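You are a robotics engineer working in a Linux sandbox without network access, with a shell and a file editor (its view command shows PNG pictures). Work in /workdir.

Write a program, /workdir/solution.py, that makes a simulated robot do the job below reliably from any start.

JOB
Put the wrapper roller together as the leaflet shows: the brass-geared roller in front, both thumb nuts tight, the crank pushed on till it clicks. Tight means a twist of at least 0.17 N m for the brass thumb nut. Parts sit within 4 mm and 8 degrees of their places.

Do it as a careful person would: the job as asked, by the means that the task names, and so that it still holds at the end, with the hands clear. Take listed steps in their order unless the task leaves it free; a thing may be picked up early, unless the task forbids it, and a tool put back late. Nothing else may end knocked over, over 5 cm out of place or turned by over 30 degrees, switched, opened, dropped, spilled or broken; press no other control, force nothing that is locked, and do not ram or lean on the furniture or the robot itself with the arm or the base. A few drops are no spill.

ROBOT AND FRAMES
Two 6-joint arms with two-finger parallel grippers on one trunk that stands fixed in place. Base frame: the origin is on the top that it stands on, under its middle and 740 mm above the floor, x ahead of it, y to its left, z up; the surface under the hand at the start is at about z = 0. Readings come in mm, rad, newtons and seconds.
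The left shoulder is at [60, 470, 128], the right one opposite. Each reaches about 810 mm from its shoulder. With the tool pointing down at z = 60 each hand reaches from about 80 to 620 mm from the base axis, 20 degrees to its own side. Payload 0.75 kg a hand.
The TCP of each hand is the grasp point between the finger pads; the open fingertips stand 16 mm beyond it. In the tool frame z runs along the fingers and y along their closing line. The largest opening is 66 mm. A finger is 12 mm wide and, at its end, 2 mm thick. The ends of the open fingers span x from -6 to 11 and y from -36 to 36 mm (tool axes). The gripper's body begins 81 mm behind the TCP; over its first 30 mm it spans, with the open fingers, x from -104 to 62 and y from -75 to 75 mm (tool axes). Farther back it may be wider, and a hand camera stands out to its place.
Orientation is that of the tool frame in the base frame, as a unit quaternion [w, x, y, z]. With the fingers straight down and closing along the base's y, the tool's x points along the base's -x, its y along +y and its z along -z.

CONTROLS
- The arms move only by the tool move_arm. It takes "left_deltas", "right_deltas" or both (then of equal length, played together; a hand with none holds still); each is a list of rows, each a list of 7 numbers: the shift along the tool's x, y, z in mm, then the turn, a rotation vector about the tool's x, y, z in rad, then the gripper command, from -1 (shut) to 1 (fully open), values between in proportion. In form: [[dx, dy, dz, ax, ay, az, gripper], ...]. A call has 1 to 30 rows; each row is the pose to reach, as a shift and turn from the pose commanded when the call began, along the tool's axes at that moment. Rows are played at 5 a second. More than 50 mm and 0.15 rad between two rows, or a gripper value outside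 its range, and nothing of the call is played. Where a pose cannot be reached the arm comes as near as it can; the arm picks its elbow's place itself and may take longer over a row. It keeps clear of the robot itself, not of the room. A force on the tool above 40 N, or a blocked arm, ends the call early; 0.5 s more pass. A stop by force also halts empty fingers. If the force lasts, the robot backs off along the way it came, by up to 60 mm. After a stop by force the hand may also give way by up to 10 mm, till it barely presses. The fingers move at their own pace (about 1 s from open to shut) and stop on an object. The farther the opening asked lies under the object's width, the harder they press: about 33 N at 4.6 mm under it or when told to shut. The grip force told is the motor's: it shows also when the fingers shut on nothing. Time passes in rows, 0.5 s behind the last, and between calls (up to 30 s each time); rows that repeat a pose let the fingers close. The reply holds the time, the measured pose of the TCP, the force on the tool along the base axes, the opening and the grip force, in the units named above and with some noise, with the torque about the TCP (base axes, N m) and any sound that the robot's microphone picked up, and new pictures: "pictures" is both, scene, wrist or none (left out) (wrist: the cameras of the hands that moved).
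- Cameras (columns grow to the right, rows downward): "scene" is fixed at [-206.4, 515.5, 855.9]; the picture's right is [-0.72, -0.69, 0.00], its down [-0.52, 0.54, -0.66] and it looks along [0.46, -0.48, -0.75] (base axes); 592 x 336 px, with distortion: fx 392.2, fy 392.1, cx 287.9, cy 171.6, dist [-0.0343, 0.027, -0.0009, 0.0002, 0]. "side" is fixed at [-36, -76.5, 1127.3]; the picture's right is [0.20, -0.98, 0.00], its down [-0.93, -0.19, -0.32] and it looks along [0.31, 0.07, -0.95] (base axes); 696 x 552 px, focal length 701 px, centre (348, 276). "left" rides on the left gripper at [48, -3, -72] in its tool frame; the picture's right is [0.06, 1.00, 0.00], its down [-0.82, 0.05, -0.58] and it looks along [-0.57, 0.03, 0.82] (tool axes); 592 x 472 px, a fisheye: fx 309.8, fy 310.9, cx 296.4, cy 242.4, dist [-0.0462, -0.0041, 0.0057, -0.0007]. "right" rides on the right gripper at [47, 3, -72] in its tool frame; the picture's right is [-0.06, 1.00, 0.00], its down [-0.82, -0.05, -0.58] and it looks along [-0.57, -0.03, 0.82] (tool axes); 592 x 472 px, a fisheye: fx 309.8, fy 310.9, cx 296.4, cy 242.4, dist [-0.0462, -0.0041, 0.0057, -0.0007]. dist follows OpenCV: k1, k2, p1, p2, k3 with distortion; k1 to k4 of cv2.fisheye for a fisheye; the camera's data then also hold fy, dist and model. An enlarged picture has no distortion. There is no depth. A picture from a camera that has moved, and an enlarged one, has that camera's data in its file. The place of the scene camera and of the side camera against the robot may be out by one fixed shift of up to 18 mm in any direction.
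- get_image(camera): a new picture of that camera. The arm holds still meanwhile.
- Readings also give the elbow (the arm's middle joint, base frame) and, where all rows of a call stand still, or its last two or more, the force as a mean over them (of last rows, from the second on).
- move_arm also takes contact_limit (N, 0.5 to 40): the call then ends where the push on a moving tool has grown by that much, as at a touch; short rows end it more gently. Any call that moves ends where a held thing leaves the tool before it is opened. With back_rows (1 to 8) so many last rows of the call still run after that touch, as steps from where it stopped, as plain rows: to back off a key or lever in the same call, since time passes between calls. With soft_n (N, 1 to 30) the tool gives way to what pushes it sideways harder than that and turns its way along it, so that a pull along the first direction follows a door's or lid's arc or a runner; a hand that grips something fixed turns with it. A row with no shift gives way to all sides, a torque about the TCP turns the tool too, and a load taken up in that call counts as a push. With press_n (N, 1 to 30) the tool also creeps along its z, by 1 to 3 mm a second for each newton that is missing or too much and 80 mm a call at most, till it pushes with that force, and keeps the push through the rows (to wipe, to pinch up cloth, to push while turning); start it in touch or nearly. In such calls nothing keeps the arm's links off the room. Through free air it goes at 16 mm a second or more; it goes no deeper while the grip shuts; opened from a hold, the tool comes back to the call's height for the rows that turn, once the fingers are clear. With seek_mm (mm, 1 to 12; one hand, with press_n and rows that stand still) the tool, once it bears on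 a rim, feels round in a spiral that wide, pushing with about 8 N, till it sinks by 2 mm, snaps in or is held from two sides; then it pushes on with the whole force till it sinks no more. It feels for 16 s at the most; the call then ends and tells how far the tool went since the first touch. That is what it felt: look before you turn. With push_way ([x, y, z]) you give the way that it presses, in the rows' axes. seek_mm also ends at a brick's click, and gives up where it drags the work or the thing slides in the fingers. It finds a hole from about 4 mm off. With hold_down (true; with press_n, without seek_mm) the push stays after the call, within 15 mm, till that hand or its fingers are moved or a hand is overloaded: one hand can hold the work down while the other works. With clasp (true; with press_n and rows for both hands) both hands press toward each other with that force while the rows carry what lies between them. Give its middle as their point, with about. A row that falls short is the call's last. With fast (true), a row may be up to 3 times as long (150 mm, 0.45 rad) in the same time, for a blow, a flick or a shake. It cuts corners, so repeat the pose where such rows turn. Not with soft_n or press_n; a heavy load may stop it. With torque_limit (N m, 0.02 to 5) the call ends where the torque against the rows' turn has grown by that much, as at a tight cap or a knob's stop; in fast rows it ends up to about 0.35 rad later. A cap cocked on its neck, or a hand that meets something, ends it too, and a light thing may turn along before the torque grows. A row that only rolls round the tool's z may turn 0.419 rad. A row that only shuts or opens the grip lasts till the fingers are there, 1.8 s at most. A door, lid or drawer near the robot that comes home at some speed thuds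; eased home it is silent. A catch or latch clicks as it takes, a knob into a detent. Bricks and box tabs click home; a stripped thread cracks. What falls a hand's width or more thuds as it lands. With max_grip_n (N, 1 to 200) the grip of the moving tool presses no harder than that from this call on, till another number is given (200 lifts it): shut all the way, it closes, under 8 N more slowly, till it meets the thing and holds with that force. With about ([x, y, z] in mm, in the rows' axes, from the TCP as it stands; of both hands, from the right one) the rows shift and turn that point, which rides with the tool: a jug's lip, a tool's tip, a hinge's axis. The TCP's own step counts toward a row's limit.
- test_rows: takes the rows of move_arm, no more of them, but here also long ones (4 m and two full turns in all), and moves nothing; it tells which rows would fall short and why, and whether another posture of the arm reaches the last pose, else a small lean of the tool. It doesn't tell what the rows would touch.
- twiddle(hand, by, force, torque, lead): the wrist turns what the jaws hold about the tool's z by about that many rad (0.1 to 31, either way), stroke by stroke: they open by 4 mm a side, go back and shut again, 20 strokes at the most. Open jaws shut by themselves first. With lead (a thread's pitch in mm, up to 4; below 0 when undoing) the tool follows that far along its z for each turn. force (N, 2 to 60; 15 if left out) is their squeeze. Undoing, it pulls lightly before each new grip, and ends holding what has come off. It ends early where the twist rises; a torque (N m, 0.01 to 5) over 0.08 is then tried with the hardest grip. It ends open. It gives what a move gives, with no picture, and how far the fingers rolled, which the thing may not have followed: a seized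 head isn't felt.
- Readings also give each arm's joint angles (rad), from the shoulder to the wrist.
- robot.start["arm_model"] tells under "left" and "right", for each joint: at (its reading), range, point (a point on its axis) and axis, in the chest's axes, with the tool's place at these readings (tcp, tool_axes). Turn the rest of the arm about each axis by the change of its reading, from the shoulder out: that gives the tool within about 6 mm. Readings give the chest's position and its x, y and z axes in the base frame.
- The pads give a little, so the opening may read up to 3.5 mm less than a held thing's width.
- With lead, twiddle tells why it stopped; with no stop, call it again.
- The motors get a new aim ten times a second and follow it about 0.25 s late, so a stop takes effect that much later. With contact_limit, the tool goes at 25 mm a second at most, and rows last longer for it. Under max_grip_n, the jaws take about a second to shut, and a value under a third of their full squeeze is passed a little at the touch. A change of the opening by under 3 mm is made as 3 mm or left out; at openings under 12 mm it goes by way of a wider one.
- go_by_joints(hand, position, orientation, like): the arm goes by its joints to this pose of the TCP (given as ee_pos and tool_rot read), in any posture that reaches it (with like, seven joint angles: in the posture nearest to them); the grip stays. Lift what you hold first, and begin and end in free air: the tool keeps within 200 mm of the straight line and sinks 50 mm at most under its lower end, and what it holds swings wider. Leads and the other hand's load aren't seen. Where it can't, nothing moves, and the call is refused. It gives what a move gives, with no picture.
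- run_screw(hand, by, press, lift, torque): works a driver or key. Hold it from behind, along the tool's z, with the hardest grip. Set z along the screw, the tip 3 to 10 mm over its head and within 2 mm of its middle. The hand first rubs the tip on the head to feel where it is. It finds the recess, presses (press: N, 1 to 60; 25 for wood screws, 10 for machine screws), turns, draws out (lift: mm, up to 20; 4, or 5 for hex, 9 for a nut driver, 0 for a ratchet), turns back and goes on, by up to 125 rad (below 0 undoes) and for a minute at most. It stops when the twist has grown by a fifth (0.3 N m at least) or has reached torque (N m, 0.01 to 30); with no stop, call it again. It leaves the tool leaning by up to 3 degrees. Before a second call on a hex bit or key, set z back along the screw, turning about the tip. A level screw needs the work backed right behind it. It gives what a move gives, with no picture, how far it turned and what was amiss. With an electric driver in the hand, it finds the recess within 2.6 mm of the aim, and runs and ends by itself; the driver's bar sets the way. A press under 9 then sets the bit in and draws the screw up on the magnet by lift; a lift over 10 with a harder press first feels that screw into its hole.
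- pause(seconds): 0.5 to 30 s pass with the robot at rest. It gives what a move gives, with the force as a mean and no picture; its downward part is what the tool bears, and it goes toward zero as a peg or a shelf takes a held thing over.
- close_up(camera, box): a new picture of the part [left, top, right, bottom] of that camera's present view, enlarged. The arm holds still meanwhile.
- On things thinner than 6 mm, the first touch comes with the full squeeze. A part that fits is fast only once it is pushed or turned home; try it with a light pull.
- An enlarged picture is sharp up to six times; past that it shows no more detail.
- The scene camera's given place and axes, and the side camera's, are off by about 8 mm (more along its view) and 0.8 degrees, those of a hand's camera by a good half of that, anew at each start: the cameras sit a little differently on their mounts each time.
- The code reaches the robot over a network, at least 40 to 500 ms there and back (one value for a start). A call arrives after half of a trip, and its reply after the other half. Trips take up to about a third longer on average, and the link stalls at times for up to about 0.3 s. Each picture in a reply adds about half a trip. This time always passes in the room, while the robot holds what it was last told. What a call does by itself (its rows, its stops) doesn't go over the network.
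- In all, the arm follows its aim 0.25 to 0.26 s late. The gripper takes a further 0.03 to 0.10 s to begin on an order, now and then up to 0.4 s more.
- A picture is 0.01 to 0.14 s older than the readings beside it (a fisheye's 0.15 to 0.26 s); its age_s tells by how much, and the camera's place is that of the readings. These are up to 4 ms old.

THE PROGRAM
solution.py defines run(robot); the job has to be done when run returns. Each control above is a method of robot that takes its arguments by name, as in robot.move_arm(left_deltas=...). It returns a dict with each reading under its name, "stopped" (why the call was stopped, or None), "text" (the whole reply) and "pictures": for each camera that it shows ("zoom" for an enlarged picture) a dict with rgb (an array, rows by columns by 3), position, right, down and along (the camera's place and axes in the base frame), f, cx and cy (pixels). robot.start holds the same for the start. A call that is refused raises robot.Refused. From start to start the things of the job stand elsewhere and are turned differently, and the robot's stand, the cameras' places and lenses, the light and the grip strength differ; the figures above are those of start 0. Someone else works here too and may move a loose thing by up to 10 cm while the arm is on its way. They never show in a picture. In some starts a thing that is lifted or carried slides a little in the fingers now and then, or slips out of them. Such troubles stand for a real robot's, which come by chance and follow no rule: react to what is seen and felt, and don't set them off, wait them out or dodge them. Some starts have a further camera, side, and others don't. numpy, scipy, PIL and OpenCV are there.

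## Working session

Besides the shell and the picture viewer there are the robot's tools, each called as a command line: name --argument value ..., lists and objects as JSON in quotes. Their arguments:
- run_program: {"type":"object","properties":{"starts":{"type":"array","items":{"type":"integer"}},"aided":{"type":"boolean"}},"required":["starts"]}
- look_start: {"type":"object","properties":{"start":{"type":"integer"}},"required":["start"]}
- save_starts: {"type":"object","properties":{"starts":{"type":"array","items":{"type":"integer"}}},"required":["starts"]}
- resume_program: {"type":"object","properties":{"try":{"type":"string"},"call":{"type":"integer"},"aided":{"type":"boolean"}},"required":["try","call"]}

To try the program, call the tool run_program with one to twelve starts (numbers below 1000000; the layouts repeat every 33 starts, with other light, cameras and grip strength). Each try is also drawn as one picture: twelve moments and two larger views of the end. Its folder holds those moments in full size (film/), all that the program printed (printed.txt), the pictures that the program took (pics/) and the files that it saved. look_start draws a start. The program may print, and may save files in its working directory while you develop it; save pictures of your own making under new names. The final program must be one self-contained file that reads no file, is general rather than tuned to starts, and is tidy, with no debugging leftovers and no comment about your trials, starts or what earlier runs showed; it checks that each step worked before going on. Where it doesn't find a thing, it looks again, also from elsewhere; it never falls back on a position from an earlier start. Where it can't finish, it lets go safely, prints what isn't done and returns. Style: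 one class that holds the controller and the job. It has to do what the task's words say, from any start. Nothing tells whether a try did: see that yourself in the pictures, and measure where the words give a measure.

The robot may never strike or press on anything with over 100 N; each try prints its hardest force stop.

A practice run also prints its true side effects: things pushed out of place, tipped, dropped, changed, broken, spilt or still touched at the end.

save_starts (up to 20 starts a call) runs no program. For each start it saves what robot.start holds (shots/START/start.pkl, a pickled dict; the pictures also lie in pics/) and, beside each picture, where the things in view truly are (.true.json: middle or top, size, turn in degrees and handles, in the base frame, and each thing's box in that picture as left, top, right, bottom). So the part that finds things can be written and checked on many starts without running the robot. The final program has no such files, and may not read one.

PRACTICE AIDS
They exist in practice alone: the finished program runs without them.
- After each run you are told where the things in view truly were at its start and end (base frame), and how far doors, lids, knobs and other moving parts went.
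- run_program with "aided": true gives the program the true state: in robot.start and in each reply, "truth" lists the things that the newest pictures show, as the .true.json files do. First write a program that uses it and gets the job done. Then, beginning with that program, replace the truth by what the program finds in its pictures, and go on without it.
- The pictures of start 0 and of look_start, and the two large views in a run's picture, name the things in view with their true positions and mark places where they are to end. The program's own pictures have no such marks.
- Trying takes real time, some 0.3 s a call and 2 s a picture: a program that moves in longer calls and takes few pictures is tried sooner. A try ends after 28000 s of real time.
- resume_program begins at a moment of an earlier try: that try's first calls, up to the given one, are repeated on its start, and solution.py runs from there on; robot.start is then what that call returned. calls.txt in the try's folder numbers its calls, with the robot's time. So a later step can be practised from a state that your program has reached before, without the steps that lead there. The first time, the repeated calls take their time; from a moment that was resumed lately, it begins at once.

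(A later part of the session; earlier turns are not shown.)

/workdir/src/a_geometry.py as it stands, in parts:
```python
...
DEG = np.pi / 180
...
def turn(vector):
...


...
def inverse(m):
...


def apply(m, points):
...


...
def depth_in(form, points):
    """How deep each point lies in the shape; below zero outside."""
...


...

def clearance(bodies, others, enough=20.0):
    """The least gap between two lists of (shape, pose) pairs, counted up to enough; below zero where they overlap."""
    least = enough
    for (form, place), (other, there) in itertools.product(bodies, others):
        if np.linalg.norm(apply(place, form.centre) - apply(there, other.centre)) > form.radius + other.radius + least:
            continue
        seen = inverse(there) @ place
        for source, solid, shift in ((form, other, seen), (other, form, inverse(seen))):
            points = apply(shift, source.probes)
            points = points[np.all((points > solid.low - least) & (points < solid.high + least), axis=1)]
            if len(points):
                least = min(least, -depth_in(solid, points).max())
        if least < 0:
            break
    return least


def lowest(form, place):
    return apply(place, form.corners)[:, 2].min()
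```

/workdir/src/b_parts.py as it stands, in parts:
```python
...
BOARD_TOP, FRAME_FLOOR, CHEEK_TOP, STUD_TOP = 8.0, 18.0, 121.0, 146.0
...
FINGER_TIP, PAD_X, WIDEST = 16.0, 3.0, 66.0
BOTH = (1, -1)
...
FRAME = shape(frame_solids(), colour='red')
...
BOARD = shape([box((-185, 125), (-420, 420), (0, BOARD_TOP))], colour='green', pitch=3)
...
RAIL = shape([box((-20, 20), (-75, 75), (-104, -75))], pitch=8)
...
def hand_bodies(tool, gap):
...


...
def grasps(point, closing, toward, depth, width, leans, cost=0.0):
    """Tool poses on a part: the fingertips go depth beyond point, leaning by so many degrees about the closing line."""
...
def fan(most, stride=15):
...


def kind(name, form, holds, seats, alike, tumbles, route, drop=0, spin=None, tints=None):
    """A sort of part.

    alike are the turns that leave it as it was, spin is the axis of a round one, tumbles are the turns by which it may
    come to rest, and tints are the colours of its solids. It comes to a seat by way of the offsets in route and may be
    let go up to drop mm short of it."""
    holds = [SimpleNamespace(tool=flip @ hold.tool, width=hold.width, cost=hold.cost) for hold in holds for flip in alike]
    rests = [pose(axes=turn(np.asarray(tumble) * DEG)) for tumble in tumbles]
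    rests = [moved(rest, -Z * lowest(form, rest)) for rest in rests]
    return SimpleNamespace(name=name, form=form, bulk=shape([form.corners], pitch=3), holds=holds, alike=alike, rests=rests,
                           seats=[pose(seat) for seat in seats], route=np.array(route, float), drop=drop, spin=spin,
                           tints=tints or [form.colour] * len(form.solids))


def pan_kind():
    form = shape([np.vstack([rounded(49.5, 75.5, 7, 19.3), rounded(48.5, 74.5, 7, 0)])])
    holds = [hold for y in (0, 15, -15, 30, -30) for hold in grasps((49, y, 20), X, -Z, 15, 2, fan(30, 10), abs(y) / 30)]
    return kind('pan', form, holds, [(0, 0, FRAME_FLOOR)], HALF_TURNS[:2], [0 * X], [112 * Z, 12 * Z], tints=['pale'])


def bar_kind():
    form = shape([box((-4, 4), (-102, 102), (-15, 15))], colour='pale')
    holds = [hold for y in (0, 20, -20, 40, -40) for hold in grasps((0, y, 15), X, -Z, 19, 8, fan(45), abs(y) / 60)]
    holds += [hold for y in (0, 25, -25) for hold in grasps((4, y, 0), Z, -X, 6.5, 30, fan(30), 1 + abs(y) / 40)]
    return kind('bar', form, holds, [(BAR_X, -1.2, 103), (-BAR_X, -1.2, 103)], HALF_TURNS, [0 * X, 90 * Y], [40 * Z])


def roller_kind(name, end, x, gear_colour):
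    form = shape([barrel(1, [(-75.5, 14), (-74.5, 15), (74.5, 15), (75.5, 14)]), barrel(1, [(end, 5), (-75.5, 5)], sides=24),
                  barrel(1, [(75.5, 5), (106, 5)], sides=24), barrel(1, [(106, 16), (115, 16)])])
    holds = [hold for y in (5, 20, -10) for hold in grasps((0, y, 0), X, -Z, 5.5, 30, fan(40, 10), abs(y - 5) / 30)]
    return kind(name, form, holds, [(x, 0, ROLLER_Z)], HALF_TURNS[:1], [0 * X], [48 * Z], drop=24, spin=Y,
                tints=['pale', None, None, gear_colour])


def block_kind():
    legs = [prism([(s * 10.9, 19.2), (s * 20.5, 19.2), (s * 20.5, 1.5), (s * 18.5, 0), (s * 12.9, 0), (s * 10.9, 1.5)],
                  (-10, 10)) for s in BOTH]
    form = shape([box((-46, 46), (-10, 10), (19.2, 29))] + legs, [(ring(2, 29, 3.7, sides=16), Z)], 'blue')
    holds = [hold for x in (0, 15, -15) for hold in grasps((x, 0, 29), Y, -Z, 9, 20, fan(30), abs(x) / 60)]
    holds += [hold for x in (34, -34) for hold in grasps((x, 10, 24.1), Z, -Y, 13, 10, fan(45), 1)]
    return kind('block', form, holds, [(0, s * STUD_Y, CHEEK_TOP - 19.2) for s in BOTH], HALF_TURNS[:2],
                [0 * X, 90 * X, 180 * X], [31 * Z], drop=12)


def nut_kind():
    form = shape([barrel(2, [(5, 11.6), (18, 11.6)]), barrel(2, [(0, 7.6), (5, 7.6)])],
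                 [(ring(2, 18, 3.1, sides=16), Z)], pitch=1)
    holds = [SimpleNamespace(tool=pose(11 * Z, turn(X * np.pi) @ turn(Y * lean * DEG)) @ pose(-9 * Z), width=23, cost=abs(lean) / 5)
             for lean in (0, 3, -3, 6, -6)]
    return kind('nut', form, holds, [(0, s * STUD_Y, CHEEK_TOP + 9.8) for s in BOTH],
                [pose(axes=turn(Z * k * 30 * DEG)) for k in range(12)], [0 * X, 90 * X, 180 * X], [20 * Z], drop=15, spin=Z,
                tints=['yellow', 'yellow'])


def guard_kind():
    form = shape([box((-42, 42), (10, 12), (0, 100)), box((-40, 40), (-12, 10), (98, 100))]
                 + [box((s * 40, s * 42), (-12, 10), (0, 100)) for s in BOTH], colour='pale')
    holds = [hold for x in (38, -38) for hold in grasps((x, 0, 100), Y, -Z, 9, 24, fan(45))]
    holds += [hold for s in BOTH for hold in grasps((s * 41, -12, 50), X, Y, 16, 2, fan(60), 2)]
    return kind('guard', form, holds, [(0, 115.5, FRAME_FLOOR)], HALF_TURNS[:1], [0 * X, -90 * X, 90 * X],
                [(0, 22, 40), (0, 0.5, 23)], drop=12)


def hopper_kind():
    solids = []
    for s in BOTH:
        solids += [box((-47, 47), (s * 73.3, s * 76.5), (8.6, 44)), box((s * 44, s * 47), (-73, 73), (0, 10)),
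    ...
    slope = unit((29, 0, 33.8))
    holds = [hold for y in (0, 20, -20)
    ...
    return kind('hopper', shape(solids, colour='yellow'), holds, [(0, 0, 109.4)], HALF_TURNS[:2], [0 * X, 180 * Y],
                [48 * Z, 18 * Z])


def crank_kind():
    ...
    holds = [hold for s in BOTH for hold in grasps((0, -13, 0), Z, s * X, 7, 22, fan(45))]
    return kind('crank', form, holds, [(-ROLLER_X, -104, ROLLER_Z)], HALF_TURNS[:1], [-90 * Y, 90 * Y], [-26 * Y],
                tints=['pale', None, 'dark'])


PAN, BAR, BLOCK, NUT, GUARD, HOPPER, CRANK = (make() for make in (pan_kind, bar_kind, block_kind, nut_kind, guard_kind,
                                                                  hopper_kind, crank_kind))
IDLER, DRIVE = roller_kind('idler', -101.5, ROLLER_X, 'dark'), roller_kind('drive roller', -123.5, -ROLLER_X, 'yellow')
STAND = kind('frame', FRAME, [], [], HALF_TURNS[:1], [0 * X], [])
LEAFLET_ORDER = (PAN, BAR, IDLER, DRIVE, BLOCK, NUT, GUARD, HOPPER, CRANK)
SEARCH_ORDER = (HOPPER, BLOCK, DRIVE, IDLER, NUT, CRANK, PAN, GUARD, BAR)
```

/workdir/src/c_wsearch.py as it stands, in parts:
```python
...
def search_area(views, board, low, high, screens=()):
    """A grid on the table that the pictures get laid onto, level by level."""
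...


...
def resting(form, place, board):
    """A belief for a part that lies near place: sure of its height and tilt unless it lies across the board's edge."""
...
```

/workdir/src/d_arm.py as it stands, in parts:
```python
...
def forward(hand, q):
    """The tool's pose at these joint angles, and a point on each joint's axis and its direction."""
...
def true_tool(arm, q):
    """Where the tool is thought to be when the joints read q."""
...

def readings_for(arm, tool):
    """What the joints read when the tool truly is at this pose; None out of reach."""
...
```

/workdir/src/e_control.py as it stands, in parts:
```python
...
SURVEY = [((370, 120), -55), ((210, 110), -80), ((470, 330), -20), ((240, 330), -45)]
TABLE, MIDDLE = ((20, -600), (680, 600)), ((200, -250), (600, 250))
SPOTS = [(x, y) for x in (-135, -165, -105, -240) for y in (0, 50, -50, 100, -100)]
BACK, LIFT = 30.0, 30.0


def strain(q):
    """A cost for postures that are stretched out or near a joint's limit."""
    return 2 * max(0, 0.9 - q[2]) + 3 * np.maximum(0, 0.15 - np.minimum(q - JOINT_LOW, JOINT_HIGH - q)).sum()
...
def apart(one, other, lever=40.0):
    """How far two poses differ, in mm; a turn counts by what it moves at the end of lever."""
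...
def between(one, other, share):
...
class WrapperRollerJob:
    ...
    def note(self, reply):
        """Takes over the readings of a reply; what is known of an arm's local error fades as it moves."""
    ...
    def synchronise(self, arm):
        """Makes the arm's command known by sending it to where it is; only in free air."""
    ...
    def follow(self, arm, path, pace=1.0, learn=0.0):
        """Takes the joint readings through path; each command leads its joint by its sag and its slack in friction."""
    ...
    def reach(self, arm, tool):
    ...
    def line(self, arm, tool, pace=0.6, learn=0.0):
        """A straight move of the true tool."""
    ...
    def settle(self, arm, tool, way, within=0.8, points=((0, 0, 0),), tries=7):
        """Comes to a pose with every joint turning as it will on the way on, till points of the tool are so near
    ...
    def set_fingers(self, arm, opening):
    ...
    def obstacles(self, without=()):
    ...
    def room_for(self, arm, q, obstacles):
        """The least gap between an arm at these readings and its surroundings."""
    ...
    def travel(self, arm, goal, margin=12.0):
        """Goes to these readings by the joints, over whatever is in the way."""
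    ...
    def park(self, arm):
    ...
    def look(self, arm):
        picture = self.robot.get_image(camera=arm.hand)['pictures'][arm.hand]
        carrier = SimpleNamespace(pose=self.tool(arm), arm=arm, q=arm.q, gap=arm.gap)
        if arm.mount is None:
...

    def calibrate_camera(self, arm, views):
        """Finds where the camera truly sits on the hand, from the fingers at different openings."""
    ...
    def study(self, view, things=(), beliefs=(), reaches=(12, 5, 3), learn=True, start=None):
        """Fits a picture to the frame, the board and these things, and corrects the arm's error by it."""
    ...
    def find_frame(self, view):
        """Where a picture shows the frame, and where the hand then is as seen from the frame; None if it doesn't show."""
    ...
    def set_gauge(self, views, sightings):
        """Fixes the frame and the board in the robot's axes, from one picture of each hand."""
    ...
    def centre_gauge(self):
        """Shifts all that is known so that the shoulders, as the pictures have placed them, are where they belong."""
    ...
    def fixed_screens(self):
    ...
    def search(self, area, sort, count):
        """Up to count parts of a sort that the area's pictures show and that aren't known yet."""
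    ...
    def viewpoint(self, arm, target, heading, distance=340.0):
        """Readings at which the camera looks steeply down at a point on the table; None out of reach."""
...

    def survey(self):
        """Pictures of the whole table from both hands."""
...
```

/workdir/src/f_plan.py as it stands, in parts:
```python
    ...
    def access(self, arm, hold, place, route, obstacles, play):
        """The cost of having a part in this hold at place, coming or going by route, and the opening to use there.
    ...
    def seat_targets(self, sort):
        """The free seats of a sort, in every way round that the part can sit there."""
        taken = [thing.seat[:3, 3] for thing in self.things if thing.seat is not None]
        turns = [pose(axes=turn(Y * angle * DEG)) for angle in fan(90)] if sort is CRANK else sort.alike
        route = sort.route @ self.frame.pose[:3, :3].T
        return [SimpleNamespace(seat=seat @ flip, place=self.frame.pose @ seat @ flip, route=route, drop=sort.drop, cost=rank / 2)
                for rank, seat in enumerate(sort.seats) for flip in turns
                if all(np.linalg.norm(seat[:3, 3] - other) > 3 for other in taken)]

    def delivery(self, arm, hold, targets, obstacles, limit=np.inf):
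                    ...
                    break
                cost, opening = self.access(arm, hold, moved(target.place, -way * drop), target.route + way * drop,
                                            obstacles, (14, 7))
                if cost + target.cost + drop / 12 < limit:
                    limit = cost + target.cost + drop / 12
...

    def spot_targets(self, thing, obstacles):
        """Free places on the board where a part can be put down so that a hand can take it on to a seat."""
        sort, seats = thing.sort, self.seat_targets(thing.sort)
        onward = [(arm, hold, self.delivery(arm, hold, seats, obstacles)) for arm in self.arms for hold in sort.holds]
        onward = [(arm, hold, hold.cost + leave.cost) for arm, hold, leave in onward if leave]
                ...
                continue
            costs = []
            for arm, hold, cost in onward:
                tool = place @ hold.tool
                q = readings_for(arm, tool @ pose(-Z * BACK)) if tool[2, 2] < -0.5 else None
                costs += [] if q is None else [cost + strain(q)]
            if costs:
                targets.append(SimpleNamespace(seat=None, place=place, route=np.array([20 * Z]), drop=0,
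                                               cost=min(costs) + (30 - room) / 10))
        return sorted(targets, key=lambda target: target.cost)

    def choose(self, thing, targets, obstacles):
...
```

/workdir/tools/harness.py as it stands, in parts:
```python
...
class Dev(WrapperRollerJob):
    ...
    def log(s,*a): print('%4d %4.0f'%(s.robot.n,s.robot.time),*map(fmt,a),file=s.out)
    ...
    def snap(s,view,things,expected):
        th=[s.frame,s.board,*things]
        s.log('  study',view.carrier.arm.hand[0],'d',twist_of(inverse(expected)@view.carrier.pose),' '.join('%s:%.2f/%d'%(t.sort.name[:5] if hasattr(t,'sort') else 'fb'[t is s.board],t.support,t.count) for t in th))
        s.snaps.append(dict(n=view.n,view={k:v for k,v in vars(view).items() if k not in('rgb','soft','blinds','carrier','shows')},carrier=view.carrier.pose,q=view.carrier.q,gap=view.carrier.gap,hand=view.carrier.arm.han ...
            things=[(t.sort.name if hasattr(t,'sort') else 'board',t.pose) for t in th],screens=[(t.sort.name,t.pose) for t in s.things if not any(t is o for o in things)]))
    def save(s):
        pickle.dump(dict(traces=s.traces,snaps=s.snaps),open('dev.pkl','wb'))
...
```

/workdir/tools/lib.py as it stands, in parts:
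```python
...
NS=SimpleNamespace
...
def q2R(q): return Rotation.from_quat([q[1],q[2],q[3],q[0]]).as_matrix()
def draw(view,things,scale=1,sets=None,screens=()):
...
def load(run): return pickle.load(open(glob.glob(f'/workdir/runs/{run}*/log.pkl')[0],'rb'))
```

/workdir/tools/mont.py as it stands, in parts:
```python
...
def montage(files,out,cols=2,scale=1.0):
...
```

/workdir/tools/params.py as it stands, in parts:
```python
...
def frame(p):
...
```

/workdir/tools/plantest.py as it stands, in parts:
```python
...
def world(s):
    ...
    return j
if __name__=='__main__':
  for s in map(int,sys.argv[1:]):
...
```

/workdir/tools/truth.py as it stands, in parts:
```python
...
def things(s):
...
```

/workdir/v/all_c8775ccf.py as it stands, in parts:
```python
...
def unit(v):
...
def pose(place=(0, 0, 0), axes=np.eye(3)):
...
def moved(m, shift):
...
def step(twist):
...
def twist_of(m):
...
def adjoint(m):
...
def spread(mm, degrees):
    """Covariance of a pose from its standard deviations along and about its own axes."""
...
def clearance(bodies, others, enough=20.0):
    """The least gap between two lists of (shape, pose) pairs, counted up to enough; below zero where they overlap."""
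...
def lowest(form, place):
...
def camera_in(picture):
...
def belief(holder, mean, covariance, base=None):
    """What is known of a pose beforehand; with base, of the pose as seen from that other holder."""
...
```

```bash
cd /workdir; cat > /tmp/t3.py <<'EOF'
import sys; sys.path.insert(0,'/workdir/tools')
from plantest import *
j=world(0)
def seat(sort):
    for th in [t for t in j.things if t.sort is sort]:
        th.seat=j.seat_targets(sort)[0].seat; th.pose=j.frame.pose@th.seat
names={id(v):k for k,v in globals().items() if isinstance(v,NS) and hasattr(v,'planes')}
for k in LEAFLET_ORDER: names[id(k.form)]=k.name
def why(tool,op,obs):
    out=[]
    for k,b in enumerate(hand_bodies(tool,op)):
        for o in obs:
            c=clearance([b],[o],4)
            if c<4: out.append((k,names.get(id(o[0])),round(c,1)))
    return out
seat(PAN); seat(BAR)
th=[t for t in j.things if t.sort is IDLER][0]; obs=j.obstacles([th])
for h in IDLER.holds[:18]:
    tl=th.pose@h.tool
    print(h.cost,tl[:3,2],tl[:3,0],'pick',[readings_for(a,tl) is not None for a in j.arms],why(tl,40,obs))
    tl=moved(j.frame.pose@IDLER.seats[0],24*Z)@h.tool
    print('     place',[readings_for(a,moved(tl,24*Z)) is not None for a in j.arms],why(tl,37,obs))
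seat(IDLER);seat(DRIVE);seat(BLOCK);seat(NUT)
th=[t for t in j.things if t.sort is GUARD][0]; obs=j.obstacles([th])
for h in GUARD.holds[:14]:
    tl=th.pose@h.tool
    print(h.cost,tl[:3,2],tl[:3,0],'pick',[readings_for(a,tl) is not None for a in j.arms],why(tl,34,obs))
    tl=moved(j.frame.pose@GUARD.seats[0],12*Z)@h.tool
    print('     place',[readings_for(a,moved(tl,24*Z)) is not None for a in j.arms],why(tl,31,obs))
EOF
python3 /tmp/t3.py
```

```text
1.0 [ 0.   -0.64 -0.77] [ 0.    0.77 -0.64] pick [True, False] []
     place [True, False] [(0, 'bar', np.float64(-1.4))]
1.0 [ 0.   -0.64 -0.77] [ 0.   -0.77  0.64] pick [True, False] []
     place [True, False] [(1, 'bar', np.float64(-0.8))]
0.75 [ 0.   -0.5  -0.87] [ 0.    0.87 -0.5 ] pick [True, False] []
     place [True, False] [(0, 'bar', np.float64(-1.4))]
0.75 [ 0.   -0.5  -0.87] [ 0.   -0.87  0.5 ] pick [True, False] []
     place [True, False] [(1, 'bar', np.float64(-0.9))]
0.5 [ 0.   -0.34 -0.94] [ 0.    0.94 -0.34] pick [True, False] []
     place [True, False] [(0, 'bar', np.float64(-1.3))]
0.5 [ 0.   -0.34 -0.94] [ 0.   -0.94  0.34] pick [True, False] []
     place [True, False] [(1, 'bar', np.float64(-0.9))]
0.25 [ 0.   -0.17 -0.98] [ 0.    0.98 -0.17] pick [True, False] []
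     place [False, False] [(0, 'bar', np.float64(-0.9))]
0.25 [ 0.   -0.17 -0.98] [ 0.   -0.98  0.17] pick [True, False] []
     place [False, False] [(1, 'bar', np.float64(-0.9))]
0.0 [ 0.  0. -1.] [0. 1. 0.] pick [True, False] []
     place [False, False] [(0, 'bar', np.float64(-0.8))]
0.0 [ 0.  0. -1.] [ 0. -1.  0.] pick [True, False] []
     place [False, False] [(1, 'bar', np.float64(-0.8))]
0.25 [ 0.    0.17 -0.98] [0.   0.98 0.17] pick [True, False] []
     place [False, False] [(0, 'bar', np.float64(-0.9))]
0.25 [ 0.    0.17 -0.98] [ 0.   -0.98 -0.17] pick [True, False] []
     place [False, False] [(1, 'bar', np.float64(-0.9))]
0.5 [ 0.    0.34 -0.94] [0.   0.94 0.34] pick [True, False] []
     place [False, True] [(0, 'bar', np.float64(-0.9))]
0.5 [ 0.    0.34 -0.94] [ 0.   -0.94 -0.34] pick [True, False] []
     place [False, True] [(1, 'bar', np.float64(-1.3))]
0.75 [ 0.    0.5  -0.87] [0.   0.87 0.5 ] pick [True, False] []
     place [False, True] [(0, 'bar', np.float64(-0.9))]
0.75 [ 0.    0.5  -0.87] [ 0.   -0.87 -0.5 ] pick [True, False] []
     place [False, True] [(1, 'bar', np.float64(-1.4))]
1.0 [ 0.    0.64 -0.77] [0.   0.77 0.64] pick [True, False] [(4, 'FRAME', np.float64(-1.0))]
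     place [False, True] [(0, 'bar', np.float64(-0.8))]
1.0 [ 0.    0.64 -0.77] [ 0.   -0.77 -0.64] pick [True, False] []
     place [False, True] [(1, 'bar', np.float64(-1.4)), (4, 'STUDS', np.float64(1.3))]
1.125 [ 0.71  0.   -0.71] [-0.71  0.   -0.71] pick [False, True] []
     place [True, False] [(1, 'FRAME', np.float64(0.9)), (1, 'STUDS', np.float64(-3.8)), (1, 'bar', np.float64(2.0)), (1, 'block', np.float64(-4.1)), (1, 'nut', np.float64(-6.1)), (3, 'nut', np.float64(-0.9))]
1.125 [ 0.71  0.   -0.71] [0.71 0.   0.71] pick [False, True] []
     place [True, False] [(0, 'FRAME', np.float64(1.9)), (0, 'STUDS', np.float64(-7.4)), (0, 'bar', np.float64(3.5)), (0, 'block', np.float64(-4.4)), (0, 'nut', np.float64(-6.2)), (2, 'nut', np.float64(-0.2))]
0.75 [ 0.5   0.   -0.87] [-0.87  0.   -0.5 ] pick [False, True] []
     place [True, False] [(1, 'FRAME', np.float64(1.0)), (1, 'bar', np.float64(2.7)), (1, 'block', np.float64(-2.8)), (1, 'nut', np.float64(-2.3))]
0.75 [ 0.5   0.   -0.87] [0.87 0.   0.5 ] pick [False, True] []
     place [True, False] [(0, 'FRAME', np.float64(1.9)), (0, 'STUDS', np.float64(2.0)), (0, 'bar', np.float64(2.8)), (0, 'block', np.float64(-2.9)), (0, 'nut', np.float64(-5.7))]
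0.375 [ 0.26  0.   -0.97] [-0.97  0.   -0.26] pick [False, True] []
     place [True, False] [(1, 'FRAME', np.float64(0.6)), (1, 'bar', np.float64(2.8)), (1, 'block', np.float64(-2.8))]
0.375 [ 0.26  0.   -0.97] [0.97 0.   0.26] pick [False, True] []
     place [True, False] [(0, 'FRAME', np.float64(1.8)), (0, 'bar', np.float64(3.1)), (0, 'block', np.float64(-2.2)), (0, 'nut', np.float64(3.1))]
0.0 [ 0.  0. -1.] [-1.  0.  0.] pick [False, True] []
     place [True, False] [(1, 'FRAME', np.float64(0.5)), (1, 'bar', np.float64(3.0)), (1, 'block', np.float64(-2.8))]
0.0 [ 0.  0. -1.] [1. 0. 0.] pick [False, True] []
     place [True, False] [(0, 'FRAME', np.float64(0.7)), (0, 'bar', np.float64(3.0)), (0, 'block', np.float64(-2.2))]
0.375 [-0.26  0.   -0.97] [-0.97  0.    0.26] pick [False, True] []
     place [False, False] [(1, 'FRAME', np.float64(2.0)), (1, 'bar', np.float64(3.1)), (1, 'block', np.float64(-2.2))]
0.375 [-0.26  0.   -0.97] [ 0.97  0.   -0.26] pick [False, True] []
     place [False, False] [(0, 'FRAME', np.float64(0.8)), (0, 'bar', np.float64(2.8)), (0, 'block', np.float64(-2.2))]
0.75 [-0.5   0.   -0.87] [-0.87  0.    0.5 ] pick [False, True] []
     place [False, False] [(1, 'FRAME', np.float64(2.0)), (1, 'bar', np.float64(2.8)), (1, 'block', np.float64(-2.2)), (4, 'LEAFLET', np.float64(-27.6))]
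0.75 [-0.5   0.   -0.87] [ 0.87  0.   -0.5 ] pick [False, True] []
     place [False, False] [(0, 'FRAME', np.float64(0.9)), (0, 'bar', np.float64(2.7)), (0, 'block', np.float64(-2.2))]
1.125 [-0.71  0.   -0.71] [-0.71  0.    0.71] pick [False, False] [(4, 'LEAFLET', np.float64(-24.8))]
     place [False, False] [(1, 'FRAME', np.float64(2.0)), (1, 'bar', np.float64(3.3)), (1, 'block', np.float64(-2.1)), (4, 'LEAFLET', np.float64(-51.5))]
1.125 [-0.71  0.   -0.71] [ 0.71  0.   -0.71] pick [False, False] []
     place [False, False] [(0, 'FRAME', np.float64(1.0)), (0, 'bar', np.float64(2.1)), (0, 'block', np.float64(-2.1)), (4, 'LEAFLET', np.float64(-16.8))]
```

```bash
cd /workdir; python3 - <<'EOF'
s=open('src/b_parts.py').read()
s=s.replace("route, drop=0, spin=None, tints=None):","route, drop=0, turns=None, spin=None, tints=None):")
s=s.replace("""It comes to a seat by way of the offsets in route and may be
    let go up to drop mm short of it.""","""It comes to a seat by way of the offsets in route and may be
    let go up to drop mm short of it, turned by one of turns.""")
s=s.replace("drop=drop, spin=spin,\n                           tints=tints","drop=drop, spin=spin,\n                           turns=turns or alike, tints=tints")
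s=s.replace("def kind(",'''def turns_about(axis, degrees):
    return [pose(axes=turn(axis * angle * DEG)) for angle in degrees]


def kind(''',1)
s=s.replace("[48 * Z], drop=24, spin=Y,\n                tints=","[40 * Z], drop=27,\n                turns=turns_about(Y, fan(30)), spin=Y, tints=")
s=s.replace("for y in (0, 25, -25) for hold in grasps((4, y, 0)","for y in (0, 25, -25, 55, -55, 90, -90) for hold in grasps((4, y, 0)")
s=s.replace("[pose(axes=turn(Z * k * 30 * DEG)) for k in range(12)]","turns_about(Z, range(0, 360, 30))")
s=s.replace("[(0, 22, 40), (0, 0.5, 23)], drop=12)","[(0, 18, 40), (0, 0.3, 23)], drop=12, turns=turns_about(X, [-3.5]))")
s=s.replace("grasps((x, 0, 100), Y, -Z, 9, 24, fan(45))","grasps((x, 0, 100), Y, -Z, 10, 24, fan(45))")
s=s.replace("[-26 * Y],\n                tints","[-26 * Y],\n                turns=turns_about(Y, fan(90)), tints")
open('src/b_parts.py','w').write(s)
s=open('src/f_plan.py').read()
s=s.replace("        turns = [pose(axes=turn(Y * angle * DEG)) for angle in fan(90)] if sort is CRANK else sort.alike\n","")
s=s.replace("for flip in turns\n","for flip in sort.turns\n").replace("- other) > 3 for","- other) > 12 for")
s=s.replace("moved(target.place, -way * drop), target.route + way * drop,\n                                            obstacles, (14, 7))","moved(target.place, -way * drop), target.route + way * drop,\n                                            obstacles, (14, 8, 5))")
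open('src/f_plan.py','w').write(s)

s=open('src/a_geometry.py').read()
a=s.index("\n\n\n\ndef clearance"); b=s.index("def lowest")
s=s[:a]+'''


def clearance(bodies, others, enough=20.0):
    """The least gap between two lists of (shape, pose) pairs, counted up to enough; below zero where they overlap."""
    least = enough
    if not others:
        return least
    places = np.array([there for _, there in others])
    lows, highs = np.array([other.low for other, _ in others]), np.array([other.high for other, _ in others])
    for form, place in bodies:
        centres = np.einsum('ni,nij->nj', apply(place, form.centre) - places[:, :3, 3], places[:, :3, :3])
        gaps = np.linalg.norm(centres - np.clip(centres, lows, highs), axis=1) - form.radius
        for k in np.flatnonzero(gaps < least):
            other, seen = others[k][0], inverse(places[k]) @ place
            for source, solid, shift in ((form, other, seen), (other, form, inverse(seen))):
                points = apply(shift, source.probes)
                points = points[np.all((points > solid.low - least) & (points < solid.high + least), axis=1)]
                if len(points):
                    least = min(least, -depth_in(solid, points).max())
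            if least < 0:
                return least
    return least


'''+s[b:]
open('src/a_geometry.py','w').write(s)
EOF
python3 tools/plantest.py 0 9 25 19 26
```

```text
0 [415   0] pan:l1.9/10 | bar:r0.8/30 | bar:r8.9/0 l2.8/90 | idle:l1.8/30d21 | driv:l3.1/33d27 | bloc:l0.2/0 | bloc:r0.7/0 | nut:r0.8/0 | nut:r0.4/0 l0.3/0 | guar:r2.4/0 l2.4/3d12 | hopp:r0.0/40 | cran:r0.4/15 16s
9 [415   0] pan:l1.9/10 | bar:r1.1/30 | bar:r0.9/15 | idle:l1.8/30d21 | driv:l3.1/33d27 | bloc:l4.9/90d12 | bloc:l5.6/0 l5.6/0 l5.6/0 | nut:r0.8/0 | nut:r0.4/0 l0.3/0 | guar:r2.4/0 l2.4/3d12 | hopp:r0.0/40 | cran:r0.4/15 17s
25 [415 -50] pan:l3.4/10 | bar:r3.4/90 | bar:r0.5/15 | idle:l2.3/31d21 | driv:l3.3/42d27 | bloc:r1.7/0 | bloc:l0.6/15 | nut:r0.6/0 | nut:r1.9/0 l1.8/6 | guar:r2.4/0 l2.4/3d12 | hopp:r0.0/40 | cran:r0.4/15 11s
19 [415   0] pan:l2.1/10 | bar:r0.8/30 | bar:r0.9/15 | idle:l1.8/30d21 | driv:l3.1/33d27 | bloc:l3.5/90d12 | bloc:r4.6/90d12 | nut:l0.4/0 | nut:r0.8/0 | guar:r2.4/0 l2.4/3d12 | hopp:r0.0/40 | cran:r0.4/15 6s
26 [415   0] pan:l1.9/10 | bar:r0.8/30 | bar:r0.9/15 | idle:l1.8/30d21 | driv:l3.1/33d27 | bloc:l3.4/90d12 | bloc:r0.7/0 | nut:r0.8/0 | nut:r0.4/0 l0.3/0 | guar:r2.4/0 l2.4/3d12 | hopp:r0.0/40 | cran:r0.4/15 11s
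```

```bash
cd /workdir; python3 - <<'EOF'
s=open('src/f_plan.py').read()
s=s.replace("route=route, drop=sort.drop, cost=rank / 2)\n","route=route, drop=sort.drop,\n                                cost=rank / 2, leads_on=lambda: True)\n")
s=s.replace("                if cost + target.cost + drop / 12 < limit:","                if cost + target.cost + drop / 12 < limit and target.leads_on():")
s=s.replace("""            costs = []
            for arm, hold, cost in onward:
                tool = place @ hold.tool
                q = readings_for(arm, tool @ pose(-Z * BACK)) if tool[2, 2] < -0.5 else None
                costs += [] if q is None else [cost + strain(q)]
            if costs:
                targets.append(SimpleNamespace(seat=None, place=place, route=np.array([20 * Z]), drop=0,
                                               cost=min(costs) + (30 - room) / 10))
        return sorted(targets, key=lambda target: target.cost)
""","""            options = []
            for arm, hold, cost in onward:
                tool = place @ hold.tool
                q = readings_for(arm, tool @ pose(-Z * BACK)) if tool[2, 2] < -0.5 else None
                options += [] if q is None else [(cost + strain(q), arm, hold)]
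            if options:
                options.sort(key=lambda option: option[0])
                leads_on = functools.cache(functools.partial(can_take, place, options[:3]))
                targets.append(SimpleNamespace(seat=None, place=place, route=np.array([20 * Z]), drop=0,
                                               cost=options[0][0] + (30 - room) / 10, leads_on=leads_on))
        return sorted(targets, key=lambda target: target.cost)
""")
s=s.replace("""        sort, seats = thing.sort, self.seat_targets(thing.sort)
""","""        def can_take(place, options):
            return any(self.access(arm, hold, place, [LIFT * Z], obstacles, (24, 16))[0] < 3 for _, arm, hold in options)

        sort, seats = thing.sort, self.seat_targets(thing.sort)
""")
open('src/f_plan.py','w').write(s)
s=open('src/b_parts.py').read()
s=s.replace("route, drop=0, turns=None,","route, slack, drop=0, turns=None,").replace("turns=turns or alike,","turns=turns or alike, slack=slack,")
s=s.replace("It comes to a seat by way of the offsets in route and may be\n    let go up to drop mm short of it, turned by one of turns.","It comes to a seat by way of the offsets in route, within\n    slack mm of them, and may be let go up to drop mm short of it, turned by one of turns.")
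s=s.replace("[112 * Z, 12 * Z],","[112 * Z, 12 * Z], 1.3,").replace("[0 * X, 90 * Y], [40 * Z])","[0 * X, 90 * Y], [40 * Z], 1.0)").replace("[40 * Z], drop=27","[40 * Z], 1.2, drop=27")
s=s.replace("[31 * Z],","[31 * Z], 0.7,").replace("[20 * Z], drop=15","[20 * Z], 0.6, drop=15").replace("(0, 0.3, 23)],","(0, 0.3, 23)], 0.9,").replace("[48 * Z, 18 * Z])","[48 * Z, 18 * Z], 1.2)").replace("[-26 * Y],","[-26 * Y], 0.7,").replace("[0 * X], [])","[0 * X], [], 0)")
open('src/b_parts.py','w').write(s)
s=open('src/e_control.py').read()
a=s.index("    def survey(self)")
s=s[:a]+'''    def overlook(self, arm, target, heading):
        """A picture of the table round a point; None if that is out of reach."""
        q = self.viewpoint(arm, target, heading)
        if q is None:
            return None
        self.park(self.other(arm))
        arm.opening = WIDEST
        self.travel(arm, q)
        return self.look(arm)

    def survey(self):
        """Pictures of the whole table from both hands, those of the middle first."""
        views = {arm.hand: [self.overlook(arm, (x, -SIGN[arm.hand] * y), -SIGN[arm.hand] * heading) for (x, y), heading in SURVEY]
                 for arm in self.arms}
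        return [view for pair in zip(*views.values()) for view in pair if view]

    def get_bearings(self):
        """Places the cameras on the hands, and the frame and the board among the arms."""
        views = self.survey()
        for arm in self.arms:
            own = [view for view in views if view.carrier.arm is arm]
            self.set_fingers(arm, 30)
            if not self.calibrate_camera(arm, own + [self.look(arm)]):
                raise RuntimeError(f'the {arm.hand} camera does not show its fingers')
        sightings = [self.find_frame(view) for view in views[:2]]
        if None in sightings:
            raise RuntimeError('the frame was not found')
        self.set_gauge(views[:2], sightings)
        for view in views[2:]:
            self.study(view, reaches=(25, 12, 5, 3))
        self.centre_gauge()
        for view in views:
            self.study(view, reaches=(5, 3), learn=False)
        self.take_stock(views)

    def take_stock(self, views):
        """Searches the pictures for all parts that aren't known."""
        area = search_area(views, self.board, *TABLE, self.fixed_screens())
        for sort in SEARCH_ORDER:
            missing = len(sort.seats) - sum(thing.sort is sort for thing in self.things)
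            self.things += self.search(area, sort, missing) if missing else []
'''
s=s.replace("""        picture = self.robot.get_image(camera=arm.hand)['pictures'][arm.hand]
""","""        picture = self.note(self.robot.get_image(camera=arm.hand))['pictures'][arm.hand]
""")
open('src/e_control.py','w').write(s)
EOF
cat > src/g_handle.py <<'EOF'

    # ------------------------------------------------------------ handling a part

    def refit(self, view, thing, starts, doubt):
        """Fits a part alone from one start after another, till its outline is found; keeps the best."""
        screens, tried = [self.frame] + [other for other in self.things if other is not thing], []
        for start in starts:
            thing.pose = start
            fit([view], [thing], [belief(thing, start, doubt)], (24, 12, 5, 3), screens)
            tried.append((thing.support, thing.pose))
            if thing.support > 0.75:
                break
        thing.support, thing.pose = max(tried, key=lambda one: one[0])

    def inspect(self, arm, thing):
        """Looks at a part that isn't in the hand; False if it isn't about where it was thought to be."""
        view, before = self.look(arm), thing.pose
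        self.study(view, learn=False)
        if lowest(thing.form, before) < BOARD_TOP + 4:
            mean, doubt = resting(thing.form, before, self.board)
        else:
            mean, doubt = before, spread(2.5, 3)
        self.refit(view, thing, [moved(mean, shift) for shift in (0 * Z, 6 * X, -6 * X, 6 * Y, -6 * Y)], doubt)
        self.study(view, [thing], [belief(thing, mean, doubt)], (5, 3), start=view.carrier.pose)
        if thing.support < 0.5:
            thing.pose = before
        return thing.support >= 0.5

    def check_hold(self, arm):
        """Looks how the part sits in the fingers, and where the hand is."""
        view, thing, to_part = self.look(arm), arm.held, adjoint(inverse(arm.hold))
        doubt = to_part @ HOLD_DOUBT @ to_part.T
        self.refit(view, thing, [view.carrier.pose @ step(slide) @ arm.hold for slide in SLIDES], doubt)
        if thing.support < 0.45:
            self.snap(view, [thing], view.carrier.pose)  # DEV
            self.lose(arm)
        self.study(view, [thing], [belief(thing, arm.hold, doubt, view.carrier)], (10, 5, 3))
        self.log('  hold', twist_of(inverse(view.carrier.pose) @ thing.pose @ inverse(arm.hold)), arm.gap)  # DEV
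        arm.hold = inverse(view.carrier.pose) @ thing.pose

    def forget(self, thing):
        self.things = [other for other in self.things if other is not thing]

    def lose(self, arm):
        thing, arm.held = arm.held, None
        self.forget(thing)
        raise RuntimeError(f'the {thing.sort.name} is not in the fingers')

    def hover(self, arm, tool, thing):
        """The farthest of some poses behind a tool pose that is in reach and clear."""
        obstacles = self.obstacles([thing])
        for back in (55, 42):
            q = readings_for(arm, tool @ pose(-Z * back))
            if q is not None and self.room_for(arm, q, obstacles) > 8:
                return tool @ pose(-Z * back)
        return tool @ pose(-Z * BACK)

    def take(self, thing, plan):
        """Picks a part up; False if a close look shows it so far off that it needs a new plan."""
        arm, hold, before = plan.arm, plan.hold, thing.pose
        self.park(self.other(arm))
        arm.opening = plan.opening
        self.travel(arm, self.reach(arm, self.hover(arm, thing.pose @ hold.tool, thing)))
        if not self.inspect(arm, thing):
            self.forget(thing)
            raise RuntimeError(f'the {thing.sort.name} is not where it was')
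        self.log('  seen', twist_of(inverse(before) @ thing.pose))  # DEV
        if apart(before, thing.pose) > 7:
            return False
        tool = thing.pose @ hold.tool
        self.settle(arm, tool @ pose(-Z * 24), tool[:3, 2], 1.3)
        self.line(arm, tool, 0.3)
        self.log('  at grasp', twist_of(inverse(tool) @ self.tool(arm)))  # DEV
        self.set_fingers(arm, 0)
        self.log('  shut', twist_of(inverse(tool) @ self.tool(arm)), arm.gap)  # DEV
        if abs(arm.gap - hold.width + 1) > 5:
            raise RuntimeError(f'the fingers did not shut on the {thing.sort.name}')
        reached = inverse(tool) @ self.tool(arm)
        arm.held, arm.width = thing, hold.width
        arm.hold = inverse(hold.tool @ step(twist_of(reached) * (1, 0, 1, 0, 1, 0)))
        self.line(arm, moved(tool, LIFT * Z), 0.3, learn=0.7)
        self.check_hold(arm)
        return True

    def tool_for(self, arm, target, offset):
        """The tool's pose with the part that it holds at an offset from a target."""
        place = target.place if target.seat is None else self.frame.pose @ target.seat
        return moved(place, offset) @ inverse(arm.hold)

    def align(self, arm, target, offset, way):
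        """Brings the held part to an offset from a target, by sight."""
        form = arm.held.form
        for _ in range(3):
            self.check_hold(arm)
            tool, points = self.tool_for(arm, target, offset), apply(arm.hold, 0.7 * box(*zip(form.low, form.high)))
            far = apart(self.tool(arm), tool)
            off = self.settle(arm, tool, way, arm.held.sort.slack, points)
            self.log('  align', far, off)  # DEV
            if far < 3:
                break

    def advance(self, arm, tool, way, stride=6.0):
        """Goes on in short steps while the hand follows; tells how far short of the pose it stays."""
        start = true_tool(arm, arm.goal)
        count = int(apart(start, tool) / stride) + 1
        for k in range(count):
            aim = between(start, tool, (k + 1) / count)
            self.line(arm, aim)
            self.log('    step', (tool[:3, 3] - aim[:3, 3]) @ way, self.tool(arm)[:3, 3] - aim[:3, 3], self.reply[arm.hand + '_ft_force'])  # DEV
            if (aim[:3, 3] - self.tool(arm)[:3, 3]) @ way > 4.5:
                break
        return (tool[:3, 3] - self.tool(arm)[:3, 3]) @ way

    def release(self, arm, opening):
        """Opens the fingers, draws them off the part and returns it."""
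        thing, tool = arm.held, self.tool(arm)
        thing.pose, arm.held = tool @ arm.hold, None
        if apart(true_tool(arm, arm.goal), tool) > 1.5:
            self.follow(arm, [arm.q])
        self.set_fingers(arm, opening)
        self.line(arm, self.hover(arm, tool, thing), 0.3)
        return thing

    def deliver(self, arm, leave):
        """Takes the held part to a target and lets go of it there."""
        target, way = leave.target, -unit(leave.target.route[-1])
        self.park(self.other(arm))
        self.travel(arm, self.reach(arm, self.tool_for(arm, target, target.route[0])))
        for k, offset in enumerate(target.route):
            if k and self.advance(arm, self.tool_for(arm, target, offset), way, 12) > 5:
                raise RuntimeError(f'the {arm.held.sort.name} was held up on its way')
            self.align(arm, target, offset, way)
        short = self.advance(arm, self.tool_for(arm, target, -way * (leave.drop or -1)), way)
        self.log('  short', short)  # DEV
        if short > 4:
            raise RuntimeError(f'the {arm.held.sort.name} did not go in')
        thing = self.release(arm, leave.opening)
        thing.pose = target.place if target.seat is None else self.frame.pose @ target.seat
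        self.set_fingers(arm, WIDEST)
        self.inspect(arm, thing)
        self.log('  left at', thing.sort.name, thing.support, inverse(self.frame.pose) @ thing.pose)  # DEV
        if target.seat is not None:
            thing.seat = inverse(self.frame.pose) @ thing.pose

    def mount(self, sort):
        """Takes one more part of a sort to its seat."""
        thing = next(thing for thing in self.things if thing.sort is sort and thing.seat is None)
        for _ in range(6):
            plan = self.plan(thing)
            self.log('PLAN', sort.name, plan.arm.hand, plan.cost, 'open', plan.opening, 'to', plan.leave.target.place, plan.leave.drop, plan.leave.opening)  # DEV
            if self.take(thing, plan):
                self.mark('held ' + sort.name)  # DEV
                self.deliver(plan.arm, plan.leave)
                self.mark('left ' + sort.name)  # DEV
            if thing.seat is not None:
                return
EOF
python3 - <<'EOF'
s=open('/workdir/src/e_control.py').read()
s=s.replace("BACK, LIFT = 30.0, 30.0\n","""BACK, LIFT = 30.0, 30.0
HOLD_DOUBT = spread((3, 1, 3), (4, 7, 3))
SLIDES = [np.zeros(6)] + [s * np.array(slide) for slide in ((0, 0, 0, 0, 0.2, 0), (0, 0, 7, 0, 0, 0), (7, 0, 0, 0, 0, 0),
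                                                            (0, 0, 0, 0.2, 0, 0), (0, 0, 0, 0, 0.45, 0)) for s in BOTH]
""")
open('/workdir/src/e_control.py','w').write(s)
s=open('/workdir/tools/harness.py').read()
s=s.replace("    def save(s):","""    def mark(s,name):
        s.log('MARK',name)
        def th(t): return dict(sort=t.sort.name,pose=t.pose,seat=t.seat,**{k:v for k,v in vars(t).items() if k in('tight','done')})
        idx=lambda t:None if t is None else [k for k,o in enumerate(s.things) if o is t][0]
        st=dict(things=[th(t) for t in s.things],frame=s.frame.pose,board=s.board.pose,arms=[{**vars(a),'held':idx(a.held)} for a in s.arms],n=s.robot.n,time=s.robot.time,name=name)
        pickle.dump(st,open('mark_%04d.pkl'%s.robot.n,'wb'))
    def resume(s):
        \"\"\"restores the state saved at the moment robot.start is from\"\"\"
        st0=s.robot.start
        if st0['time_s']<1: return False
        for f in sorted(glob.glob('/workdir/runs/*/mark_*.pkl'))[::-1]:
            st=pickle.load(open(f,'rb'))
            if abs(st['time']-st0['time_s'])<0.6 and all(np.abs(a['read'][:3,3]-st0[a['hand']+'_ee_pos']).max()<1.5 for a in st['arms']): break
        else: raise Exception('no mark for %s'%st0['time_s'])
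        K={k.name:k for k in LEAFLET_ORDER}
        s.things=[NS(**{**t,'sort':K[t['sort']],'form':K[t['sort']].form}) for t in st['things']]
        s.frame=NS(form=FRAME,pose=st['frame'],support=0,count=0); s.board=NS(form=BOARD,pose=st['board'],support=0,count=0)
        s.arms=[NS(**{**a,'held':None if a['held'] is None else s.things[a['held']]}) for a in st['arms']]
        s.robot.n=st['n']; s.robot.time=st['time']; s.note(st0); s.log('resumed',f,st['name']); return True
    def save(s):""")
s=s.replace("'/%d'","'/%d'").replace("t.support,t.count) for t in th","getattr(t,'support',0),getattr(t,'count',0)) for t in th")
open('/workdir/tools/harness.py','w').write(s)
EOF
cat > solution.py <<'EOF'
import sys; sys.path.insert(0,'/workdir/tools')
from harness import *
def run(robot):
    j=Dev(robot)
    try:
        if not j.resume():
            for arm in j.arms: j.synchronise(arm)
            for arm in j.arms: j.park(arm)
            j.get_bearings(); j.mark('bearings')
        for sort in (PAN,BAR,IDLER,DRIVE,BLOCK):
            while sum(t.sort is sort and t.seat is not None for t in j.things)<len(sort.seats): j.mount(sort)
    except Exception: j.log(traceback.format_exc()[-900:])
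    finally: j.save()
EOF
cat > tools/show.py <<'EOF'
"""show.py run n1 n2 ... : overlays of the last study of those looks"""
import sys; sys.path.insert(0,'/workdir/tools')
from lib import *
def snapview(d,s):
    rgb=cv2.imread(f'{d}/look%04d.png'%s['n'])[...,::-1].copy()
    v=NS(**s['view']); v.rgb=rgb; v.soft=cv2.GaussianBlur(rgb.astype(np.float32),(0,0),0.7); v.carrier=NS(pose=s['carrier']); v.shows=None
    v.blinds=hand_bodies(pose(),s['gap']+2)[:4]+[(RAIL,pose())]
    K={k.name:k.form for k in LEAFLET_ORDER}
    th=[NS(form=K.get(n,FRAME if k==0 else BOARD),pose=p) for k,(n,p) in enumerate(s['things'])]
    return v,th,[NS(form=K[n],pose=p) for n,p in s['screens']]
if __name__=='__main__':
    d=glob.glob('/workdir/runs/%s*'%sys.argv[1])[0]; S=pickle.load(open(d+'/dev.pkl','rb'))['snaps']
    sc=float(os.environ.get('SC',1)); ims=[]
    for n in map(int,sys.argv[2:]):
        s=[x for x in S if x['n']==n][-1]; v,th,scr=snapview(d,s)
        im=draw(v,th,sc,screens=scr); cv2.putText(im,str(n),(5,20),0,.7,(0,255,255),2); ims.append(im)
    montage(ims,'/workdir/v/m.png',min(len(ims),int(os.environ.get('COLS',3))),1)
EOF
python3 tools/plantest.py 9
```

```text
9 [415   0] pan:l1.9/10 | bar:r1.1/30 | bar:r0.9/15 | idle:l1.8/30d21 | driv:l3.1/33d27 | bloc:l4.9/90d12 | bloc:l5.6/0 r4.6/90d12 | nut:r0.8/0 | nut:r0.4/0 l0.3/0 | guar:r2.4/0 l2.4/3d12 | hopp:r0.0/40 | cran:r0.4/15 17s
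```

run_program --starts '[5]' --aided true

```text
start 5: the program ran to its end; ended at 10 s after 6 calls; force stops 0; side effects: none; picture: runs/017_start5/film.png
truly, at the start (base frame, mm): steel flour pan middle [274.0, 270.0, 18.0], turned -166.0 degrees; white wiper bar middle [515.0, -290.0, 23.0], turned -90.0 degrees; drive roller middle [490.0, 281.0, 25.0], turned 0.0 degrees; blue bearing block middle [280.0, 145.0, 23.0], turned 0.0 degrees; white wiper bar middle [470.0, -290.0, 23.0], turned -90.0 degrees; idler roller middle [420.0, 292.0, 25.0], turned 0.0 degrees; blue bearing block middle [225.0, 52.0, 19.0], turned 55.0 degrees; yellow hopper middle [204.0, -325.0, 26.0], turned -55.0 degrees; grey gear guard middle [375.0, -195.0, 58.0], turned -90.0 degrees; brass thumb nut middle [294.0, -44.0, 17.0], turned 3.0 degrees; brass thumb nut middle [275.0, -155.0, 17.0], turned -90.0 degrees; crank middle [400.0, -317.0, 19.0], turned 0.0 degrees; red roller frame middle [415.0, 14.0, 77.0], turned -90.0 degrees; green drying board middle [385.0, 0.0, 11.0], turned -90.0 degrees; wrapper roller leaflet middle [637.0, 0.0, 133.0], turned -90.0 degrees
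truly, at the end (base frame, mm): steel flour pan middle [274.0, 270.0, 18.0], turned -166.0 degrees; white wiper bar middle [515.0, -290.0, 23.0], turned -90.0 degrees; drive roller middle [490.0, 281.0, 25.0], turned 0.0 degrees; blue bearing block middle [280.0, 145.0, 23.0], turned 0.0 degrees; white wiper bar middle [470.0, -290.0, 23.0], turned -90.0 degrees; idler roller middle [420.0, 292.0, 25.0], turned 0.0 degrees; blue bearing block middle [225.0, 52.0, 19.0], turned 55.0 degrees; yellow hopper middle [204.0, -325.0, 26.0], turned -55.0 degrees; grey gear guard middle [375.0, -195.0, 58.0], turned -90.0 degrees; brass thumb nut middle [294.0, -44.0, 17.0], turned 3.0 degrees; brass thumb nut middle [275.0, -155.0, 17.0], turned -90.0 degrees; crank middle [400.0, -317.0, 19.0], turned 0.0 degrees; red roller frame middle [415.0, 14.0, 77.0], turned -90.0 degrees; delivery label middle [295.0, -650.0, 75.0], turned -90.0 degrees; green drying board middle [385.0, 0.0, 11.0], turned -90.0 degrees; label feeder middle [321.0, -650.0, 38.0], turned -90.0 degrees
calls 6 pics 1 real 8 cpu 1
```

```bash
cd /workdir; grep -v "candidate\|frame " runs/017*/log.txt | cut -c1-170
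```

```text
   6   10 , in survey
    views = {arm.hand: [self.overlook(arm, (x, -SIGN[arm.hand] * y), -SIGN[arm.hand] * heading) for (x, y), heading in SURVEY]
                        ~~~~~~~~~~~~~^^^^^^^^^^^^^^^^^^^^^^^^^^^^^^^^^^^^^^^^^^^^^^^^^^^^^^^^^^
  File "/workdir/v/all_e273eec5.py", line 1163, in overlook
    return self.look(arm)
           ~~~~~~~~~^^^^^
  File "/workdir/tools/harness.py", line 29, in look
    v=super().look(arm); v.n=s.robot.n; v.truth=s.robot.truth; cv2.imwrite('look%04d.png'%v.n,v.rgb[...,::-1]); return v
  File "/workdir/v/all_e273eec5.py", line 1040, in look
    picture = self.note(self.robot.get_image(camera=arm.hand))['pictures'][arm.hand]
              ~~~~~~~~~^^^^^^^^^^^^^^^^^^^^^^^^^^^^^^^^^^^^^^^
  File "/workdir/v/all_e273eec5.py", line 866, in note
    w, x, y, z = reply[arm.hand + '_tool_rot']
                 ~~~~~^^^^^^^^^^^^^^^^^^^^^^^^
KeyError: 'left_tool_rot'
```

```bash
cd /workdir; python3 - <<'EOF'
import sys; sys.path.insert(0,'/workdir/tools')
from lib import *
for s in (0,3,7,12):
    d=pickle.load(open(f'shots/{s}/start.pkl','rb'))
    if s==0: print(d.keys()); print({k:v for k,v in d['pictures']['left'].items() if k!='rgb'}, d['left_tool_rot'],d['left_ee_pos'],d['left_joint angles'])
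    for h in HANDS:
        T=pose(d[h+'_ee_pos'],q2R(d[h+'_tool_rot'])); q=np.delete(d[h+'_joint angles'],2)
        print(np.round(twist_of(inverse(T)@camera_in(d['pictures'][h]))*[1,1,1,1e3,1e3,1e3],1), np.round(twist_of(inverse(forward(h,q)[0])@T)*[1,1,1,1e3,1e3,1e3],1))
EOF
```

```text
dict_keys(['stopped', 'text', 'time_s', 'left_ee_pos', 'left_tool_rot', 'left_ft_force', 'left_ft_torque', 'left_finger_gap', 'left_grip_force', 'left_joint angles', 'left_elbow', 'right_ee_pos', 'right_tool_rot', 'right_ft_force', 'right_ft_torque', 'right_finger_gap', 'right_grip_force', 'right_joint angles', 'right_elbow', 'chest position', 'chest axes', 'pictures', 'arm_model'])
{'position': array([329.7, 287.2, 322.3]), 'right': array([-0.06,  1.  ,  0.01]), 'down': array([0.83, 0.04, 0.56]), 'along': array([ 0.56,  0.04, -0.83]), 'f': 309.8, 'cx': 296.4, 'cy': 242.4, 'fy': 310.9, 'dist': array([-0.05, -0.  ,  0.01, -0.  ]), 'model': 'fisheye', 'age_s': 0.164} [-0.009, 0.002, 1.0, 0.005] [374.8, 290.1, 249.8] [0.52, 0.026, 0.0, 1.466, 0.0, 1.669, 0.515]
[  46.4   -2.4  -71.7 -492.4 -461.8 1459.9] [-0.2  0.2  0.5 -0.4  1.1 -1. ]
[  47.8    3.5  -71.  -468.8 -498.4 1576.5] [-0.3 -0.1 -0.5 -2.7 -1.  -0. ]
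[  47.3   -3.7  -71.5 -490.2 -461.2 1460.6] [ 0.1 -0.3 -0.   1.6 -0.1  0.2]
[  47.3    3.   -71.3 -466.8 -497.8 1576. ] [-0.6 -0.1 -0.  -0.8 -3.   0.7]
[  48.4   -3.3  -71.8 -491.3 -462.7 1459. ] [-0.3  0.2  0.1  1.6 -1.2 -1. ]
[  47.3    2.3  -71.1 -469.2 -496.9 1573.3] [-0.4  0.1  0.3  1.7 -1.2  1.9]
[  46.4   -2.6  -72.  -491.8 -462.5 1460.4] [ 0.1 -0.1 -0.4  2.1 -2.7 -0.5]
[  47.5    2.9  -71.3 -470.4 -498.8 1574.1] [ 0.2  0.   0.6  2.7 -0.9  0.8]
```

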